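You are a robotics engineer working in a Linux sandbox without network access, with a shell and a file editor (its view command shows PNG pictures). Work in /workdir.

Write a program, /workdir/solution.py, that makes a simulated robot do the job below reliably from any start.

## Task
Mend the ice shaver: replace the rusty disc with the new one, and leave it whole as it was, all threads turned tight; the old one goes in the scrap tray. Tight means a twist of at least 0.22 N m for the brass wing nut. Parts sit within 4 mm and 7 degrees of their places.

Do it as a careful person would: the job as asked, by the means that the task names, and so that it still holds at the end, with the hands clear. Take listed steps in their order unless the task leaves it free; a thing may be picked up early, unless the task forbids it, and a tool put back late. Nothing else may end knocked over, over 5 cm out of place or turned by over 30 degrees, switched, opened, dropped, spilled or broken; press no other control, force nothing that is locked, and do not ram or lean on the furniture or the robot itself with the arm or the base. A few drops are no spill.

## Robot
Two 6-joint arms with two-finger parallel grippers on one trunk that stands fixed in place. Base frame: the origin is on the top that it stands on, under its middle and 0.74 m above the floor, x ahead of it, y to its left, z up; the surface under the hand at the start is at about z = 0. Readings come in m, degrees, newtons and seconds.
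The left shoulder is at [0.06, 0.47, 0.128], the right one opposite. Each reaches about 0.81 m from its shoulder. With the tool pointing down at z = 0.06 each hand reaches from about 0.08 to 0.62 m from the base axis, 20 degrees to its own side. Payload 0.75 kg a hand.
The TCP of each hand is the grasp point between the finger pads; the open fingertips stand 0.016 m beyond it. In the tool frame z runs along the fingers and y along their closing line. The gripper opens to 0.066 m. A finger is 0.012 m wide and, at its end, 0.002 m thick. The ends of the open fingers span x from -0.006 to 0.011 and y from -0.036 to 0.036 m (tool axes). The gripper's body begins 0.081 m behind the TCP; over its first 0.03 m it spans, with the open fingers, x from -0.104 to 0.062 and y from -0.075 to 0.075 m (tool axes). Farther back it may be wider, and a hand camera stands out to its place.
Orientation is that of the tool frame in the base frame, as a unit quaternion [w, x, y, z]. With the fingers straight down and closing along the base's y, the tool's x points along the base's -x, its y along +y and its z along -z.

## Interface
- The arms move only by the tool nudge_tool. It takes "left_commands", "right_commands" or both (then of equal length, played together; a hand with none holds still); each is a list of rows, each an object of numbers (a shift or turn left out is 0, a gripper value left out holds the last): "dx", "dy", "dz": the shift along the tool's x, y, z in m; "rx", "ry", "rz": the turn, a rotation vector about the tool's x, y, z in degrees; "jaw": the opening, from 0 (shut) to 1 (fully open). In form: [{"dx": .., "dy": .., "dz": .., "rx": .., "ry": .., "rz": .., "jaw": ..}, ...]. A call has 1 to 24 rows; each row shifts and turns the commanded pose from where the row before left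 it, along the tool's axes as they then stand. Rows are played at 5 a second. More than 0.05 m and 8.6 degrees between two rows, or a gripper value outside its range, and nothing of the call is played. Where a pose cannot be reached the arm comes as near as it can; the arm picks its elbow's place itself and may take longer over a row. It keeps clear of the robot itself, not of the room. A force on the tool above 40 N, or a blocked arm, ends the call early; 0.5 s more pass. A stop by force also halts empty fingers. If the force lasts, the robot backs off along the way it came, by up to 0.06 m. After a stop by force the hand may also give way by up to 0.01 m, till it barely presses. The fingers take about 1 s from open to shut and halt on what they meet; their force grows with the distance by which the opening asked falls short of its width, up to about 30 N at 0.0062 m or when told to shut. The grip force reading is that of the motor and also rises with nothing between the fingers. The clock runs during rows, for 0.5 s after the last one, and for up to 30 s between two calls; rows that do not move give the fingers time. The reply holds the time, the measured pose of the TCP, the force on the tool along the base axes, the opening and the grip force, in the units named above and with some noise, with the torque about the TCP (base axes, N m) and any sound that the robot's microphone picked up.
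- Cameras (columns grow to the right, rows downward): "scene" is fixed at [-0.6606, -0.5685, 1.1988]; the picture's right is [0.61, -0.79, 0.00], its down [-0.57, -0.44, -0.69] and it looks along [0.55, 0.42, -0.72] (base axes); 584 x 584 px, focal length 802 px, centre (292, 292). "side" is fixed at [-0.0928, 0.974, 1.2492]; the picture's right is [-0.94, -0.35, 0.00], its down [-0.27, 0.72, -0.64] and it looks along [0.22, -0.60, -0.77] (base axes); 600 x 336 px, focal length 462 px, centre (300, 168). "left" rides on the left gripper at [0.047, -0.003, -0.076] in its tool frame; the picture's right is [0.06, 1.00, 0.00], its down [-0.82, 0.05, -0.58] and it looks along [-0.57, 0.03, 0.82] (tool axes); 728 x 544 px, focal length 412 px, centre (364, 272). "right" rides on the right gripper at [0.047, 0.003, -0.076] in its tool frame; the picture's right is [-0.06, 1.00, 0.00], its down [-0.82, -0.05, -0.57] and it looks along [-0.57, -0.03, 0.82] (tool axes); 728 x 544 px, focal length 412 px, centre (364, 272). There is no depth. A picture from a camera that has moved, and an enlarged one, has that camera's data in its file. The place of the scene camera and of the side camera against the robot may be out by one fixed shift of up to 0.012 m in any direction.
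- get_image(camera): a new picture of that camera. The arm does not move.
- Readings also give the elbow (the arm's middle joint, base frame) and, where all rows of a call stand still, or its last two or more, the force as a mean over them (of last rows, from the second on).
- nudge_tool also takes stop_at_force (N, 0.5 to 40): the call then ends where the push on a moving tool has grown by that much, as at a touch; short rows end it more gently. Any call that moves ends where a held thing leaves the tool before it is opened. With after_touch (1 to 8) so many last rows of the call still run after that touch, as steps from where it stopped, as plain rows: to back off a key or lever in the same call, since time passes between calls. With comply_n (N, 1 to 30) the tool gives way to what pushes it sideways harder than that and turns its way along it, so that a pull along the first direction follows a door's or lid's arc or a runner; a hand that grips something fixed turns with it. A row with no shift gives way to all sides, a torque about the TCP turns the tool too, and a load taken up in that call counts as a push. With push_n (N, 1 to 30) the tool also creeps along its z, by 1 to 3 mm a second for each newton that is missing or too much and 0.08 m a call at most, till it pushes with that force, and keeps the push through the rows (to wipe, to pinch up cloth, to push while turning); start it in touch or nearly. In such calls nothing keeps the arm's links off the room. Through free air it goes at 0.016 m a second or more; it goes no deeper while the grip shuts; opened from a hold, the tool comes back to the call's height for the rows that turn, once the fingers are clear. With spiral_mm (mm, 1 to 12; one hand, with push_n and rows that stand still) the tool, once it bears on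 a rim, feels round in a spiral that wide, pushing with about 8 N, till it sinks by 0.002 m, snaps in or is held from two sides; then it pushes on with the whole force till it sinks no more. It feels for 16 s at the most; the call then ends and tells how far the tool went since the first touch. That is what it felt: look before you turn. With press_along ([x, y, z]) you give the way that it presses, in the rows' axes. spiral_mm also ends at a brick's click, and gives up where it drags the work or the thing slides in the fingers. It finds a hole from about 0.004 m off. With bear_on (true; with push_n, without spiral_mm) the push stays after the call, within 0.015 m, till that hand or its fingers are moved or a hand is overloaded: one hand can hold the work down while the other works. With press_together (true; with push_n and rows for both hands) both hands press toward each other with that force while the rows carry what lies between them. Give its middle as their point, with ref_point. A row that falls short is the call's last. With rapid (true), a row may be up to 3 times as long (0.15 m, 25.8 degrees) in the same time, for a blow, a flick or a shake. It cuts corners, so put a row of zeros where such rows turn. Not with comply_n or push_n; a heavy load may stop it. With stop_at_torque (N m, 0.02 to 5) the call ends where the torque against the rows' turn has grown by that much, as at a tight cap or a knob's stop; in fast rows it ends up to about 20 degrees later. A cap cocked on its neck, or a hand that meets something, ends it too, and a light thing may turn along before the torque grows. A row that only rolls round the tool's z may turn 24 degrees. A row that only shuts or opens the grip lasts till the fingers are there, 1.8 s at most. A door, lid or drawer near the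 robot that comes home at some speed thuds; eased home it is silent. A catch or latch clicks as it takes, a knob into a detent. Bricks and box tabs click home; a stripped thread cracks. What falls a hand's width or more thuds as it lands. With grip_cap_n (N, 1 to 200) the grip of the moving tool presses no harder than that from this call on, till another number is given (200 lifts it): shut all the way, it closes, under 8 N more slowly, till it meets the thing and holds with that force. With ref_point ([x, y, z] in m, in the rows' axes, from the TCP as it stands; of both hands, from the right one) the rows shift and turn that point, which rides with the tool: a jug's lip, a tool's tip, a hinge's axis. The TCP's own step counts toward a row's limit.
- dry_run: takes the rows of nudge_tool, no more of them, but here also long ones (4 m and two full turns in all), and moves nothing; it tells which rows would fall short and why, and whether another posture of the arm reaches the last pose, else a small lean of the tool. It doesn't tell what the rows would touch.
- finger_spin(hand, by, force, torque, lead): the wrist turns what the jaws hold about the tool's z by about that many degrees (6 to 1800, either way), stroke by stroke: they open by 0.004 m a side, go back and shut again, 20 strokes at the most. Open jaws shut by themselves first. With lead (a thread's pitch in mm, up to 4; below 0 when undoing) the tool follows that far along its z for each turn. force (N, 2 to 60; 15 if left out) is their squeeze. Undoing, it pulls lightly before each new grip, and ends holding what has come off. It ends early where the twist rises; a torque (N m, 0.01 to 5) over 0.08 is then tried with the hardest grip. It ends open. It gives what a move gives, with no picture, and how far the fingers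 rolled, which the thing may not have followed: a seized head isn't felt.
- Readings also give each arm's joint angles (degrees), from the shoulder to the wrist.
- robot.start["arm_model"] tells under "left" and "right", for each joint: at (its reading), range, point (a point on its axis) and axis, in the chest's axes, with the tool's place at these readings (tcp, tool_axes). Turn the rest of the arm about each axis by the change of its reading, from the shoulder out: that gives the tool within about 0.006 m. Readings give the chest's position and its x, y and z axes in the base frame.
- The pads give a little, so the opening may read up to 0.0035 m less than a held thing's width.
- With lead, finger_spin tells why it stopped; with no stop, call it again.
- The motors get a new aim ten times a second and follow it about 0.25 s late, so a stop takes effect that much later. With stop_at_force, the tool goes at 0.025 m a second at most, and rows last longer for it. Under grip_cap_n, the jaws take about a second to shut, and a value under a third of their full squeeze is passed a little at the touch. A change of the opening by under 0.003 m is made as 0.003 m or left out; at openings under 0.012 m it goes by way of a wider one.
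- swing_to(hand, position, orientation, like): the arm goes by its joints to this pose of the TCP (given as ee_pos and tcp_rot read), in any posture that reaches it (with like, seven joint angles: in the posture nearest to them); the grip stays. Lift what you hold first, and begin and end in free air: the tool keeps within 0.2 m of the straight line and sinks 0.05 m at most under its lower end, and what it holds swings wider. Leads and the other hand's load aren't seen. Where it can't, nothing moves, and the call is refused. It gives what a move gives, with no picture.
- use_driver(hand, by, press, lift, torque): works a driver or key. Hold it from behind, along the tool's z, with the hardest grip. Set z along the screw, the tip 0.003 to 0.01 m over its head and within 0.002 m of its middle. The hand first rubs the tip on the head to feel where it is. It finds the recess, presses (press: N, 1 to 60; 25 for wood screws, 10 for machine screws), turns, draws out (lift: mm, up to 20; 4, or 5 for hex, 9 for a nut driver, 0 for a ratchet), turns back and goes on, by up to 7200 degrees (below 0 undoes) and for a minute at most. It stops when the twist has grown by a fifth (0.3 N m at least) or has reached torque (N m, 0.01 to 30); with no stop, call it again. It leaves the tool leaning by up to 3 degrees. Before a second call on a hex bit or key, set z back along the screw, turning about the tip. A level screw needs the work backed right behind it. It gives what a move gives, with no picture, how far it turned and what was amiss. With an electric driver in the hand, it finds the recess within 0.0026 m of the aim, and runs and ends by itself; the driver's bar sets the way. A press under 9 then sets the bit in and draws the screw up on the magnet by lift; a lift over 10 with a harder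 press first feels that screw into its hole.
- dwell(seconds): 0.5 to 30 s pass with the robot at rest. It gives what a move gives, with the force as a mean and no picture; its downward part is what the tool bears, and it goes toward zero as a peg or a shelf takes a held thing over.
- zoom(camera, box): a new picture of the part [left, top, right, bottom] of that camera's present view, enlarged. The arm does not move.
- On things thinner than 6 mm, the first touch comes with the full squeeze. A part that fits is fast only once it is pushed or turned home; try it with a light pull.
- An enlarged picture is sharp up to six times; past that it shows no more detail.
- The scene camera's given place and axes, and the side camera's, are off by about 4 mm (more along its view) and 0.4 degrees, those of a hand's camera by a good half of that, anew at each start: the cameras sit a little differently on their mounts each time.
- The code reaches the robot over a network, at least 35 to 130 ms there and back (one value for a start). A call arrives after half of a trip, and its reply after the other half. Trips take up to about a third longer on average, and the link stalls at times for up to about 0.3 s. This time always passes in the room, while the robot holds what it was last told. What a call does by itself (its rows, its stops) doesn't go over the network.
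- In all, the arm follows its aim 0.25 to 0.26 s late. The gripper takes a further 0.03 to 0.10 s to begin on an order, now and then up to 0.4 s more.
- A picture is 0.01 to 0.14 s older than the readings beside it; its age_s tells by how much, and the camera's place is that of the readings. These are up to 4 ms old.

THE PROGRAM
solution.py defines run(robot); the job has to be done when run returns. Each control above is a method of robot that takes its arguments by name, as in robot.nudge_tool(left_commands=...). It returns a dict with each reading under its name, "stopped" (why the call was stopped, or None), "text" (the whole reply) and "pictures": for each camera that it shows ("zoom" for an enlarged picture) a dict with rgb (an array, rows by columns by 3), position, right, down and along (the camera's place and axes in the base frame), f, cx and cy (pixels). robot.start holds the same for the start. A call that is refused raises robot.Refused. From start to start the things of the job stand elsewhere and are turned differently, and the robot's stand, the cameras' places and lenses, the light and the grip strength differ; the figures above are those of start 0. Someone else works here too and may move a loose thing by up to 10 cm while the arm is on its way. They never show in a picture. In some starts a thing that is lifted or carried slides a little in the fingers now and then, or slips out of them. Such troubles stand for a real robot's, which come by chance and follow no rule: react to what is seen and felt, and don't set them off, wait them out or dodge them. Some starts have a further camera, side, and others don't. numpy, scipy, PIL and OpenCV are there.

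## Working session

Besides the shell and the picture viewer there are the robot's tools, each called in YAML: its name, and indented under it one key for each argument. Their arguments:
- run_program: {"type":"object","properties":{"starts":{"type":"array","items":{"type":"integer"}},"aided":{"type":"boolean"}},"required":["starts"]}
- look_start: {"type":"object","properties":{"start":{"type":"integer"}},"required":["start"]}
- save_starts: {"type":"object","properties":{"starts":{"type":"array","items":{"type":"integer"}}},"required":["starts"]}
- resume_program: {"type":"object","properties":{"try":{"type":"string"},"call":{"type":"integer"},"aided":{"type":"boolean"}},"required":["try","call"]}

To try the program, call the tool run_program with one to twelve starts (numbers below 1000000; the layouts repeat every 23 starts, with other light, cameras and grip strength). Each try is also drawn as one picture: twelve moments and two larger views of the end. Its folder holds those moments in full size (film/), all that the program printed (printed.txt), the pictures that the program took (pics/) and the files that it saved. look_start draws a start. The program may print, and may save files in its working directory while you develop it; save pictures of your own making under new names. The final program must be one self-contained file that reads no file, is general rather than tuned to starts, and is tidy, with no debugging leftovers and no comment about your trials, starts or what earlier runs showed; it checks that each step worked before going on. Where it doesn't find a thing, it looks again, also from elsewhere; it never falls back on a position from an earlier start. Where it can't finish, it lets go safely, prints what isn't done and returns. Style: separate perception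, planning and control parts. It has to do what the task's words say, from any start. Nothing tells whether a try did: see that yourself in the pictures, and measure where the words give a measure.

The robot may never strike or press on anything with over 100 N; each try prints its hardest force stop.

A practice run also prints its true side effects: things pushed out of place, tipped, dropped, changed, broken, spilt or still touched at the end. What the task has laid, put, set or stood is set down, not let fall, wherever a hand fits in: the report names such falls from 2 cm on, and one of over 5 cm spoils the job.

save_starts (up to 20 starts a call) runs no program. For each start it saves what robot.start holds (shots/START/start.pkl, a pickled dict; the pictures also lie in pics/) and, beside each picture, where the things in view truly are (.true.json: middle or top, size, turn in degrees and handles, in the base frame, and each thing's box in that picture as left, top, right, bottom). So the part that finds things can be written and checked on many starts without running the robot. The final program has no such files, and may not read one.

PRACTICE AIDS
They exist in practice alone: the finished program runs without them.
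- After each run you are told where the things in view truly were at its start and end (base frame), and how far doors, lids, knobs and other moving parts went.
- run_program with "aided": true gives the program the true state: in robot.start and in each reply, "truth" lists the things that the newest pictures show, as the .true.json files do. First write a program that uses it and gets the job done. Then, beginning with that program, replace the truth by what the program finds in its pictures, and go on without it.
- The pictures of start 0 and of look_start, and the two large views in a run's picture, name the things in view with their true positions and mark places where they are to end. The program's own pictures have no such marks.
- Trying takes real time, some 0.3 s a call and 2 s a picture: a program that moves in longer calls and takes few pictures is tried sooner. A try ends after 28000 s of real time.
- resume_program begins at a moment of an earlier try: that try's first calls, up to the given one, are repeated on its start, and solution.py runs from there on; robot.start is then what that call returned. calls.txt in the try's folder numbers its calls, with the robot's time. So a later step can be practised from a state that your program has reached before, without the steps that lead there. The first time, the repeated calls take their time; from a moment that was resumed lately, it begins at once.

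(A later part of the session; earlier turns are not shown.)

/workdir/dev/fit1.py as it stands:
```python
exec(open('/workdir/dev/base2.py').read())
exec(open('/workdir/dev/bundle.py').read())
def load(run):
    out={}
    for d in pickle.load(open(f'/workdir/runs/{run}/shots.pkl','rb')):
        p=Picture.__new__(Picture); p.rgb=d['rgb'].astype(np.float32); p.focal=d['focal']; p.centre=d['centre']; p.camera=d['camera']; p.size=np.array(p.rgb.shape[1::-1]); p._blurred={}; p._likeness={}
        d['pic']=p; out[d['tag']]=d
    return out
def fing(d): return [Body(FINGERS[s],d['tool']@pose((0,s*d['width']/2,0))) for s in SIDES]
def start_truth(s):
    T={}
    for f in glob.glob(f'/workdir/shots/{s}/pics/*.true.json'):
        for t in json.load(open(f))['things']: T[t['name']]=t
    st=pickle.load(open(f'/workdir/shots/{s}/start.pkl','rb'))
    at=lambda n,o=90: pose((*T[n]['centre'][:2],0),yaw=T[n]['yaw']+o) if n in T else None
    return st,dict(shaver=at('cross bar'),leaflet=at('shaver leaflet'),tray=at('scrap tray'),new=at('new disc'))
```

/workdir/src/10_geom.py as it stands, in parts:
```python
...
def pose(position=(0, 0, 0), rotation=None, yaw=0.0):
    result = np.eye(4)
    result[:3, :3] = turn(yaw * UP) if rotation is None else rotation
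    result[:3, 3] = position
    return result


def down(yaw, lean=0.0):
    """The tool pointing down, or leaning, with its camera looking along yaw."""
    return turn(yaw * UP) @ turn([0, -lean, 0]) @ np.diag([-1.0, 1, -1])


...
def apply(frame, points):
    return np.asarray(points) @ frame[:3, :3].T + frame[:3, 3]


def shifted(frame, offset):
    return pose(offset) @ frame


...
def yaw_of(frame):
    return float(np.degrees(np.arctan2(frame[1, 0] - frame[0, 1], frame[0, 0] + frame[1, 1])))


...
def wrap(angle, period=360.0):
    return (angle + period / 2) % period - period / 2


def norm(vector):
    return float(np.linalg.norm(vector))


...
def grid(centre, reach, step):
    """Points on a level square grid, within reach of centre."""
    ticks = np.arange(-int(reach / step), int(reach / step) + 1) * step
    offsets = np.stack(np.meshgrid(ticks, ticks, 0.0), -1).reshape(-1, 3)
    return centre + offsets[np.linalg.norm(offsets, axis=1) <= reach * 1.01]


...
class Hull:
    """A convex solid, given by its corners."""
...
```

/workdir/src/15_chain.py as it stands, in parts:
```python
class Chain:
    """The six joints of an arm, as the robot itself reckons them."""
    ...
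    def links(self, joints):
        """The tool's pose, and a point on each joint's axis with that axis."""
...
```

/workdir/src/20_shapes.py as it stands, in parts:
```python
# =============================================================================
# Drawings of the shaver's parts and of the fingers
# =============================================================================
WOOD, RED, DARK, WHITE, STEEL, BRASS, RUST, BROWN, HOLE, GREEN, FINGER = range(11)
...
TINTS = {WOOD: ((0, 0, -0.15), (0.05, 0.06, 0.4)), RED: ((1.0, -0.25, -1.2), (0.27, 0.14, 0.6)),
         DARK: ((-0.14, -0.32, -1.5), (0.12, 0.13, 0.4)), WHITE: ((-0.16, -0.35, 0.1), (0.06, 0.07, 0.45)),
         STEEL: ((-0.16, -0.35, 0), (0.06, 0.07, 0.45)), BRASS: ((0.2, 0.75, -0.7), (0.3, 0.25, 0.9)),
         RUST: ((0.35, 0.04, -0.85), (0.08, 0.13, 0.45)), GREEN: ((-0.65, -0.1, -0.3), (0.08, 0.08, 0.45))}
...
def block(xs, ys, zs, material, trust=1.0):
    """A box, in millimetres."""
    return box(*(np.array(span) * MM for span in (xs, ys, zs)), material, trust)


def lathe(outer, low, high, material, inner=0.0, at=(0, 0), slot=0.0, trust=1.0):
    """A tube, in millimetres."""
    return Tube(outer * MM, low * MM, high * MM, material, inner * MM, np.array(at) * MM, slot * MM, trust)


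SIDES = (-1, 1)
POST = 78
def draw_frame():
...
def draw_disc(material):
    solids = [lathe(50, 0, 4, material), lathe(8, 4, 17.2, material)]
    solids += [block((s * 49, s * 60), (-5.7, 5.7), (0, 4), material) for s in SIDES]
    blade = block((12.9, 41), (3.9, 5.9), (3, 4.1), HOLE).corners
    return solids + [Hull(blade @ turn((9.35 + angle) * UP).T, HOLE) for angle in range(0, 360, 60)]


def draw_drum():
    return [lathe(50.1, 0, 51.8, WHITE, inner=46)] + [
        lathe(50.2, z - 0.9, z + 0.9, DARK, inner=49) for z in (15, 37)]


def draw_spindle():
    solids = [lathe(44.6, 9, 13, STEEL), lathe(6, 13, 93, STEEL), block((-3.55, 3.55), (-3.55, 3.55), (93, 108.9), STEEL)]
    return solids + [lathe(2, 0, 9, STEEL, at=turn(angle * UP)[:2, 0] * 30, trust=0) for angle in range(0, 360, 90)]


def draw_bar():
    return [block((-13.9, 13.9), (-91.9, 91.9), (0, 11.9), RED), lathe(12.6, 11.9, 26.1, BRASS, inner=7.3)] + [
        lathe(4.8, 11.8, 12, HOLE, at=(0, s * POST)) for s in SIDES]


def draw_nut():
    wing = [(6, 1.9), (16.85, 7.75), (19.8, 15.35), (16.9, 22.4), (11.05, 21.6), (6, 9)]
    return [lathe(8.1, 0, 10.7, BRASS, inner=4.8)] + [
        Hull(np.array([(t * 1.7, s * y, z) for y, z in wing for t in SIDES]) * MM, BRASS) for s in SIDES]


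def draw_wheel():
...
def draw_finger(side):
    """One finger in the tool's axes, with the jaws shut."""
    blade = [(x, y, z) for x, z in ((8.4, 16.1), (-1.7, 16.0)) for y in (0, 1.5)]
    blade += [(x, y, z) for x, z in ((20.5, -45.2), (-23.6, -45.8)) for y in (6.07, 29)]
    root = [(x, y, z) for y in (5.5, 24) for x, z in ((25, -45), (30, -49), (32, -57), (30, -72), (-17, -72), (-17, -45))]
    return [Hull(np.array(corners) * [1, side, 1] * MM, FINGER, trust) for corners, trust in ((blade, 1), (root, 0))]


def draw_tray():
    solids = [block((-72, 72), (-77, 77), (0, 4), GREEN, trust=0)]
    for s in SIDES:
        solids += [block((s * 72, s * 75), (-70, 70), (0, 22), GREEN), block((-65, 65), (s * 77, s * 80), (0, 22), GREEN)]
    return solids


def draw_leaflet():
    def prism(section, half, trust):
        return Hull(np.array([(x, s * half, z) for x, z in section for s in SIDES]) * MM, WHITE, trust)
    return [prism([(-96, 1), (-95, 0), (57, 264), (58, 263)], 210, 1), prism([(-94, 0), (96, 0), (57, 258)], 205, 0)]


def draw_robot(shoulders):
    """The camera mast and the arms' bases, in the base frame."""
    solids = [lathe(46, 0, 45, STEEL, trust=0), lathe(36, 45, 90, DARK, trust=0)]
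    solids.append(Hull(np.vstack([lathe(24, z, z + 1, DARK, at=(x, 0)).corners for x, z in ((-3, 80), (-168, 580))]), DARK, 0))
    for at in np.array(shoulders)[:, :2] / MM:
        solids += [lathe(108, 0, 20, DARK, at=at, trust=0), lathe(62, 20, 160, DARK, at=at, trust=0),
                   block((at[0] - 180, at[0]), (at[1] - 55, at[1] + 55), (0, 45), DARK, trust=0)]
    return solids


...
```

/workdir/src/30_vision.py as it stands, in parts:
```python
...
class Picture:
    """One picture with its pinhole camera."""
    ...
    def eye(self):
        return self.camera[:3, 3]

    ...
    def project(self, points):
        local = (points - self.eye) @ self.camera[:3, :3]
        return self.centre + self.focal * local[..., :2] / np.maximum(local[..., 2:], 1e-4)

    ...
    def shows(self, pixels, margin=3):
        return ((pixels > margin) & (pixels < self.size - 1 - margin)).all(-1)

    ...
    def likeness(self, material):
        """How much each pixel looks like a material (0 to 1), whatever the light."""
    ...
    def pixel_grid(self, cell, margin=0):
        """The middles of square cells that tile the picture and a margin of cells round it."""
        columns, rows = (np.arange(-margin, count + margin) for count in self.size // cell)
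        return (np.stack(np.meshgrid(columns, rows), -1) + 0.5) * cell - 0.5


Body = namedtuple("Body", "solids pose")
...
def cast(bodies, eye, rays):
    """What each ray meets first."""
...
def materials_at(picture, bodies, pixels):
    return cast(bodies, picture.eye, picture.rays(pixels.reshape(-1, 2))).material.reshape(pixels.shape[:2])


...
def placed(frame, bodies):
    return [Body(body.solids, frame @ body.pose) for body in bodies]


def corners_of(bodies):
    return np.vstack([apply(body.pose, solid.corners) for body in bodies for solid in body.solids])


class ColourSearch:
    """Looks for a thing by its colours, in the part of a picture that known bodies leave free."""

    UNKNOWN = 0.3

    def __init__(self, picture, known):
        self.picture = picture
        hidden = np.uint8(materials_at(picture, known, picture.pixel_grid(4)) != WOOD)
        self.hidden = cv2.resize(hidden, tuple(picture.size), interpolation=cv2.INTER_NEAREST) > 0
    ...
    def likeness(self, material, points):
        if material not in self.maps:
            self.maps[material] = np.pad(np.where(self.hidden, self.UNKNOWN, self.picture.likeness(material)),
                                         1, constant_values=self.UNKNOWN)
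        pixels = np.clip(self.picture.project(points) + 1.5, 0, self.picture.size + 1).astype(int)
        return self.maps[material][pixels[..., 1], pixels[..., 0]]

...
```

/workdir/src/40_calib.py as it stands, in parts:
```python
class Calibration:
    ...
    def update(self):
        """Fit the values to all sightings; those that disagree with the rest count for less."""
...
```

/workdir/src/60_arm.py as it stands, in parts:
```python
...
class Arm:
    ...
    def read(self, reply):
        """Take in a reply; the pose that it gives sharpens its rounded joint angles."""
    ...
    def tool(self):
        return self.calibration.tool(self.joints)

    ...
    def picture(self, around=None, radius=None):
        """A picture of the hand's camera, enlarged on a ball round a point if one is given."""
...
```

```bash
cd /workdir; df -h . | tail -1; python3 - <<'E'
import re
p='src/20_shapes.py'; s=open(p).read()
a=s.index('def draw_robot'); 
s=s[:a]+'''def draw_mast():
    """The camera mast, in the base frame."""
    pole = [lathe(24, z, z + 1, DARK, at=(x, 0)).corners for x, z in ((-3, 80), (-168, 580))]
    return [lathe(46, 0, 45, STEEL, trust=0), lathe(36, 45, 90, DARK, trust=0), Hull(np.vstack(pole), DARK, 0)]


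def draw_limbs(joints):
    """An arm's links, between the given points."""
    knob = block((-28, 28), (-28, 28), (-28, 28), DARK).corners
    return [Hull(np.vstack([knob + one, knob + other]), DARK, 0) for one, other in zip(joints, joints[1:])]


FRAME = draw_frame()
FINGERS = {side: draw_finger(side) for side in SIDES}
PALM = [block((-25, 25), (-75, 75), (-110, -72), DARK, 0), block((-104, -25), (-32, 32), (-120, -81), DARK, 0),
        block((25, 70), (-25, 25), (-110, -64), DARK, 0)]
PEDESTAL = [lathe(108, 0, 20, DARK, trust=0), lathe(62, 20, 160, DARK, trust=0),
            block((-180, 0), (-55, 55), (0, 45), DARK, trust=0)]

HEADING = -90  # of the hand while it works on the shaver


def grips(x, y, z, step):
    """Poses of the tool on a part, the best first; the offsets, in millimetres, are those at heading 0."""
    turns = sorted(wrap(np.arange(0, 360, step)), key=lambda angle: (abs(wrap(angle, 180)), abs(angle)))
    return [pose(yaw=HEADING + angle) @ pose(np.array([x, y, z]) * MM, down(0)) for angle in turns]


# period: the turn that leaves it alike; home: its pose in the shaver; opening and width: the jaws
# before and after gripping it; entry: its height over home where it comes free; mate: the loose
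# part that it has to meet, and gate: the height over home by which it has met it.
Part = namedtuple("Part", "solids period home grips opening width entry mate gate", defaults=(None,) * 7)

WHEEL, BAR, SPINDLE, DRUM = "hand wheel", "cross bar", "press spindle", "ice drum"
OLD_DISC, NEW_DISC, NUTS = "rusty disc", "new disc", ("left wing nut", "right wing nut")
SHAVER, TRAY, LEAFLET, MAST = "shaver's frame", "scrap tray", "leaflet", "mast"
STACK = (DRUM, SPINDLE, BAR, *NUTS, WHEEL)  # what lies over the disc, from the bottom up

PARTS = {
    WHEEL: Part(draw_wheel(), 360, pose(0.185 * UP), grips(3, 0, 28, 180), 0.045, 0.0264, 0.016, SPINDLE, 0.009),
    BAR: Part(draw_bar(), 180, pose(0.150 * UP), grips(3, 0, 21, 180), 0.05, 0.0277, 0.051, SPINDLE, 0.027),
    SPINDLE: Part(draw_spindle(), 90, pose(0.092 * UP), grips(3, 0, 111.5, 90), 0.03, 0.0075, 0.046, DRUM, 0.028),
    DRUM: Part(draw_drum(), 15, pose(0.086 * UP), grips(3, 48.2, 50, 15), 0.03, 0.002, 0.008),
    TRAY: Part(draw_tray(), 180), LEAFLET: Part(draw_leaflet(), 360)}
PARTS.update({name: Part(draw_disc(material), 180, pose(0.082 * UP), grips(3, 0, 23.5, 15), 0.04, 0.0154, 0.012)
              for name, material in ((OLD_DISC, RUST), (NEW_DISC, STEEL))})
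PARTS.update({name: Part(draw_nut(), 180, pose((0, side * POST * MM, 0.1622)), grips(0, 0, 19.5, 180),
                         0.053, 0.0155, 0.007) for name, side in zip(NUTS, (1, -1))})
PITCH = 1.2 * MM
'''
s=s.replace("# Drawings of the shaver's parts and of the fingers","# Drawings of the things and of the robot")
open(p,'w').write(s)

p='src/30_vision.py'; s=open(p).read()
a=s.index('class ColourSearch')
s=s[:a]+'''def centre_of(body):
    corners = corners_of([body])
    return (corners.min(0) + corners.max(0)) / 2


def hidden_by(picture, bodies, rim=0):
    """The pixels that the bodies cover, with a rim of so many more."""
    covered = np.uint8(materials_at(picture, bodies, picture.pixel_grid(4)) != WOOD)
    covered = cv2.resize(covered, tuple(picture.size), interpolation=cv2.INTER_NEAREST)
    return cv2.dilate(covered, np.ones((2 * rim + 1, 2 * rim + 1))) > 0


class ColourSearch:
    """Looks for a thing by its colours, in those parts of the pictures that known bodies leave free."""

    UNKNOWN = 0.3

    def __init__(self, pictures, known):
        self.hidden = {picture: hidden_by(picture, known) for picture in pictures}
        self.maps = {}

    def evidence(self, picture, material, points):
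        """Above zero where a point shows the material, and below where it shows another."""
        if (picture, material) not in self.maps:
            self.maps[picture, material] = np.pad(~self.hidden[picture] * (picture.likeness(material) - self.UNKNOWN), 1)
        pixels = np.clip(picture.project(points) + 1.5, 0, picture.size + 1).astype(int)
        return self.maps[picture, material][pixels[..., 1], pixels[..., 0]]

    def scores(self, picture, thing, places, detail):
        """For each place of a thing: how well its colours match and differ from what is round it."""
        shown = places[picture.shows(picture.project(places), -0.3 * picture.size[0])]
        if not len(shown):
            return np.zeros(len(places))
        middle = shown[np.linalg.norm(shown - np.median(shown, axis=0), axis=1).argmin()]
        bodies, shifts = placed(pose(middle), thing), (places - middle)[:, None]
        pixels = np.clip(picture.project(corners_of(bodies)), -picture.size, 2 * picture.size)
        low, high = pixels.min(0), pixels.max(0)
        ticks = np.linspace(1.15 * low - 0.15 * high, 1.15 * high - 0.15 * low, detail)
        rays = picture.rays(np.stack(np.meshgrid(*ticks.T), -1).reshape(-1, 2))
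        hits = cast(bodies, picture.eye, rays)
        points = picture.eye + hits.distance[:, None] * rays
        inside = hits.material != WOOD
        size = 1 + 2 * (detail // 14)
        around = (cv2.dilate(np.uint8(inside).reshape(detail, detail), np.ones((size, size))).ravel() > 0) & ~inside
        if not around.any():
            return np.zeros(len(places))
        total = -self.evidence(picture, np.bincount(hits.material[inside]).argmax(), points[around] + shifts).mean(1)
        for material in TINTS.keys() & set(hits.material[inside]):
            own = self.evidence(picture, material, points[hits.material == material] + shifts)
            total += 1.3 * own.sum(1) / inside.sum()
        return total

    def scan(self, thing, rests, places, detail):
        """The best score at each place, with the pose that gives it."""
        table = np.array([sum(self.scores(picture, placed(rest, thing), places, detail) for picture in self.hidden)
                          for rest in rests])
        return table.max(0), [shifted(rests[best], place) for best, place in zip(table.argmax(0), places)]

    def candidates(self, thing, period, centre, reach, rest=np.eye(4), count=3):
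        """Likely poses of a thing (bodies in its own axes) that rests within reach of centre, the best first."""
        size = np.linalg.norm(corners_of(placed(rest, thing))[:, :2], axis=1).max()
        step = np.clip(size / 4, 6 * MM, 0.025)
        places = grid(centre * [1, 1, 0], reach, step)
        coarse, fine = ([pose(yaw=yaw) @ rest for yaw in wrap(np.arange(0, period, by), period)] for by in (22.5, 7.5))
        scores, poses = self.scan(thing, coarse, places, 16)
        found = []
        while len(found) < count and scores.max() > 0.2:
            peak = places[scores.argmax()]
            scores[np.linalg.norm(places - peak, axis=1) < size] = 0
            close, poses = self.scan(thing, fine, grid(peak, 1.34 * step, step / 3), 44)
            found.append((close.max(), poses[close.argmax()]))
        return sorted(found, key=lambda candidate: -candidate[0])
'''
open(p,'w').write(s)
E
cat > /tmp/t.py <<'E'
exec(open('/workdir/dev/fit1.py').read())
import sys
shaver=[Body(FRAME,pose())]+[Body(PARTS[n].solids,PARTS[n].home) for n in (OLD_DISC,*STACK)]
def err(P,T,per): return '%5.0f %5.0f %4.0f'%(*((P-T)[:2,3]*1000),wrap(yaw_of(P)-yaw_of(T),per))
for s in range(int(sys.argv[1]),23,2):
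    st,T=start_truth(s); line='%2d'%s
    rob=[Body(draw_mast(),pose())]
    for side in('left','right'):
        ch=Chain(st['arm_model'][side],np.array(st['chest position'])); tool,pts,_=ch.links(ch.rest)
        rob+=[Body(PEDESTAL,pose(pts[0]*[1,1,0])),Body(PALM,tool),Body(draw_limbs([pts[1],pts[2],pts[4],apply(tool,[0,0,-.13])]),pose())]+[Body(FINGERS[k],tool@pose((0,k*.033,0))) for k in SIDES]
    for cs in(('scene',),):
        p=[Picture(st['pictures'][c]) for c in cs]; t=time.time()
        C=ColourSearch(p,rob).candidates(shaver,180,np.array([.2,0,0]),.5)
        line+=' | shaver '+' '.join('%.2f'%c[0] for c in C).ljust(15)+err(C[0][1],T['shaver'],180)+' %.1fs'%(time.time()-t); t=time.time()
        cs=ColourSearch(p,rob+placed(C[0][1],shaver))
        for n,N,c,r in(('leaflet',LEAFLET,(.45,.3,0),.5),('tray',TRAY,(.2,-.3,0),.5),('new',NEW_DISC,(.25,.3,0),.45)):
            per=PARTS[N].period
            C=cs.candidates([Body(PARTS[N].solids,pose())],per,np.array(c),r)
            line+=f' | {n} '+' '.join('%.2f'%c[0] for c in C).ljust(15)+(err(C[0][1],T[n],per) if C else ' '*16)+' %.1fs'%(time.time()-t); t=time.time()
    print(line,flush=True)
E
export OMP_NUM_THREADS=1 OPENBLAS_NUM_THREADS=1; python3 /tmp/t.py 0 > /tmp/o0 & python3 /tmp/t.py 1 > /tmp/o1; wait; sort -n /tmp/o0 /tmp/o1
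```

```text
/dev/vda        252G  2.3G   79G   3% /
 0 | shaver 0.71 0.29 0.23     3     0    0 0.8s | leaflet 0.61 0.34 0.31    -4    -8    1 0.6s | tray 0.98              -2    -5    0 0.2s | new 0.68 0.62 0.57  -353   123  -45 0.5s
 1 | shaver 0.75 0.29 0.23    12     8    0 0.8s | leaflet 0.73 0.48 0.30    10    10    4 0.6s | tray 1.00              15     3    0 0.2s | new 0.63 0.57 0.55  -245    25  -34 0.5s
 2 | shaver 0.83 0.26 0.24    -5     0    0 0.8s | leaflet 0.91 0.54 0.15    -9    -4   -2 0.6s | tray 0.99              -2     3    0 0.2s | new 0.95 0.64 0.57    -2    -3   -4 0.5s
 3 | shaver 0.85 0.25 0.23    12     8    0 0.8s | leaflet 0.97 0.51 0.26    12    13   -0 0.6s | tray 1.03              15    12    0 0.2s | new 0.70 0.61 0.54    15    14   -2 0.5s
 4 | shaver 0.72 0.29 0.26     3    17    0 0.8s | leaflet 0.86 0.54 0.40     3    25    3 0.6s | tray 0.95              15    12    0 0.2s | new 0.82 0.63 0.63     6    23   81 0.5s
 5 | shaver 0.82 0.25 0.21     3   -17    0 0.8s | leaflet 0.82 0.49 0.21     8   -20    0 0.6s | tray 0.85              15   -38    0 0.2s | new 0.65 0.62 0.53     4   -14   -1 0.5s
 6 | shaver 0.61 0.25 0.23    -5     8    0 0.8s | leaflet 0.91 0.54 0.26     2    26   -1 0.6s | tray 0.99              -2     3    0 0.2s | new 0.63 0.57 0.57   172  -110  -72 0.5s
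 7 | shaver 0.73 0.25 0.22     3     0    0 0.9s | leaflet 0.63 0.35 0.26     0    -7    3 0.6s | tray 0.88               7    -5    0 0.2s | new 1.06 0.64 0.63     2    -4    2 0.5s
 8 | shaver 0.76 0.28 0.22    -5     8    0 0.8s | leaflet 0.63 0.48 0.26    -2     0  178 0.6s | tray 0.44              15    12  -90 0.2s | new 0.65 0.64 0.62  -437    88  -16 0.5s
 9 | shaver 0.83 0.25 0.17     3     8    0 0.8s | leaflet 0.79 0.47 0.18    -1     2    2 0.7s | tray 0.97              -2     3    0 0.2s | new 0.83 0.64 0.57     2     5   -3 0.5s
10 | shaver 0.81 0.27 0.21     3     0    0 0.8s | leaflet 0.86 0.47 0.17     9    -1    2 0.6s | tray 1.02              15     3    0 0.2s | new 0.99 0.63 0.57     9     1    3 0.5s
11 | shaver 0.83 0.25 0.19    12     0    0 0.9s | leaflet 0.64 0.35 0.25    17    14    1 0.6s | tray 0.98              15   -13    0 0.2s | new 1.04 0.64 0.52     7     3   -1 0.5s
12 | shaver 0.85 0.27 0.26     3    17    0 0.8s | leaflet 0.69 0.40 0.27    70   -49  136 0.6s | tray 0.59             -10    62  -75 0.2s | new 0.64 0.58 0.57   265   -19  -68 0.5s
13 | shaver 0.90 0.26 0.19    -5     0    0 0.8s | leaflet 0.62 0.35 0.23    85   -68  136 0.6s | tray 1.01              -2     3    0 0.2s | new 1.08 0.63 0.57    -6    -1   -4 0.5s
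14 | shaver 0.70 0.24 0.24    -5    17    0 0.8s | leaflet 0.90 0.53 0.26    -1     2    4 0.6s | tray 0.72               7    12   15 0.2s | new 0.60 0.58 0.56   143   215   52 0.6s
15 | shaver 0.88 0.26 0.21    -5     8    0 0.8s | leaflet 0.75 0.41 0.30    -6     2    0 0.6s | tray 1.01              -2    12    0 0.2s | new 1.00 0.63 0.57    -4    14   -4 0.5s
16 | shaver 0.86 0.21 0.21    12    -8    0 0.9s | leaflet 0.63 0.38 0.24    86    61 -142 0.6s | tray 0.96              23   -13  -90 0.2s | new 0.99 0.64 0.51    13    -8   -2 0.5s
17 | shaver 0.77 0.28 0.23     3     8    0 0.8s | leaflet 0.64 0.42 0.35    78    86 -102 0.6s | tray 0.47               7    -5    0 0.2s | new 0.98 0.61 0.45     3     6   -3 0.5s
18 | shaver 0.72 0.28 0.26    12     8    0 0.8s | leaflet 0.78 0.52 0.30    16    12    7 0.6s | tray 0.97              15    12    0 0.2s | new 0.66 0.60 0.56  -305   -77  -63 0.5s
19 | shaver 0.79 0.34 0.17     3   -17    0 0.8s | leaflet 0.73 0.33 0.21     1   -31    2 0.6s | tray 1.01               7   -22    0 0.2s | new 0.70 0.64 0.58     8   -23   -1 0.5s
20 | shaver 0.80 0.22 0.21     3    -8    0 0.8s | leaflet 0.81 0.48 0.29     3   -17    2 0.6s | tray 0.75               7   -13    8 0.2s | new 0.62 0.51 0.47   208   303  -36 0.5s
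21 | shaver 0.76 0.26 0.24   -13     0    0 0.8s | leaflet 0.81 0.43 0.37   -14     2    4 0.6s | tray 0.53             -35    -5  -68 0.2s | new 1.03 0.62 0.50   -16    -1   -4 0.5s
22 | shaver 0.81 0.21 0.17    12     0    0 0.8s | leaflet 0.77 0.40 0.26    11    -1   -1 0.6s | tray 0.93              23   -13  -90 0.2s | new 1.05 0.65 0.50    13    -1    2 0.5s
```

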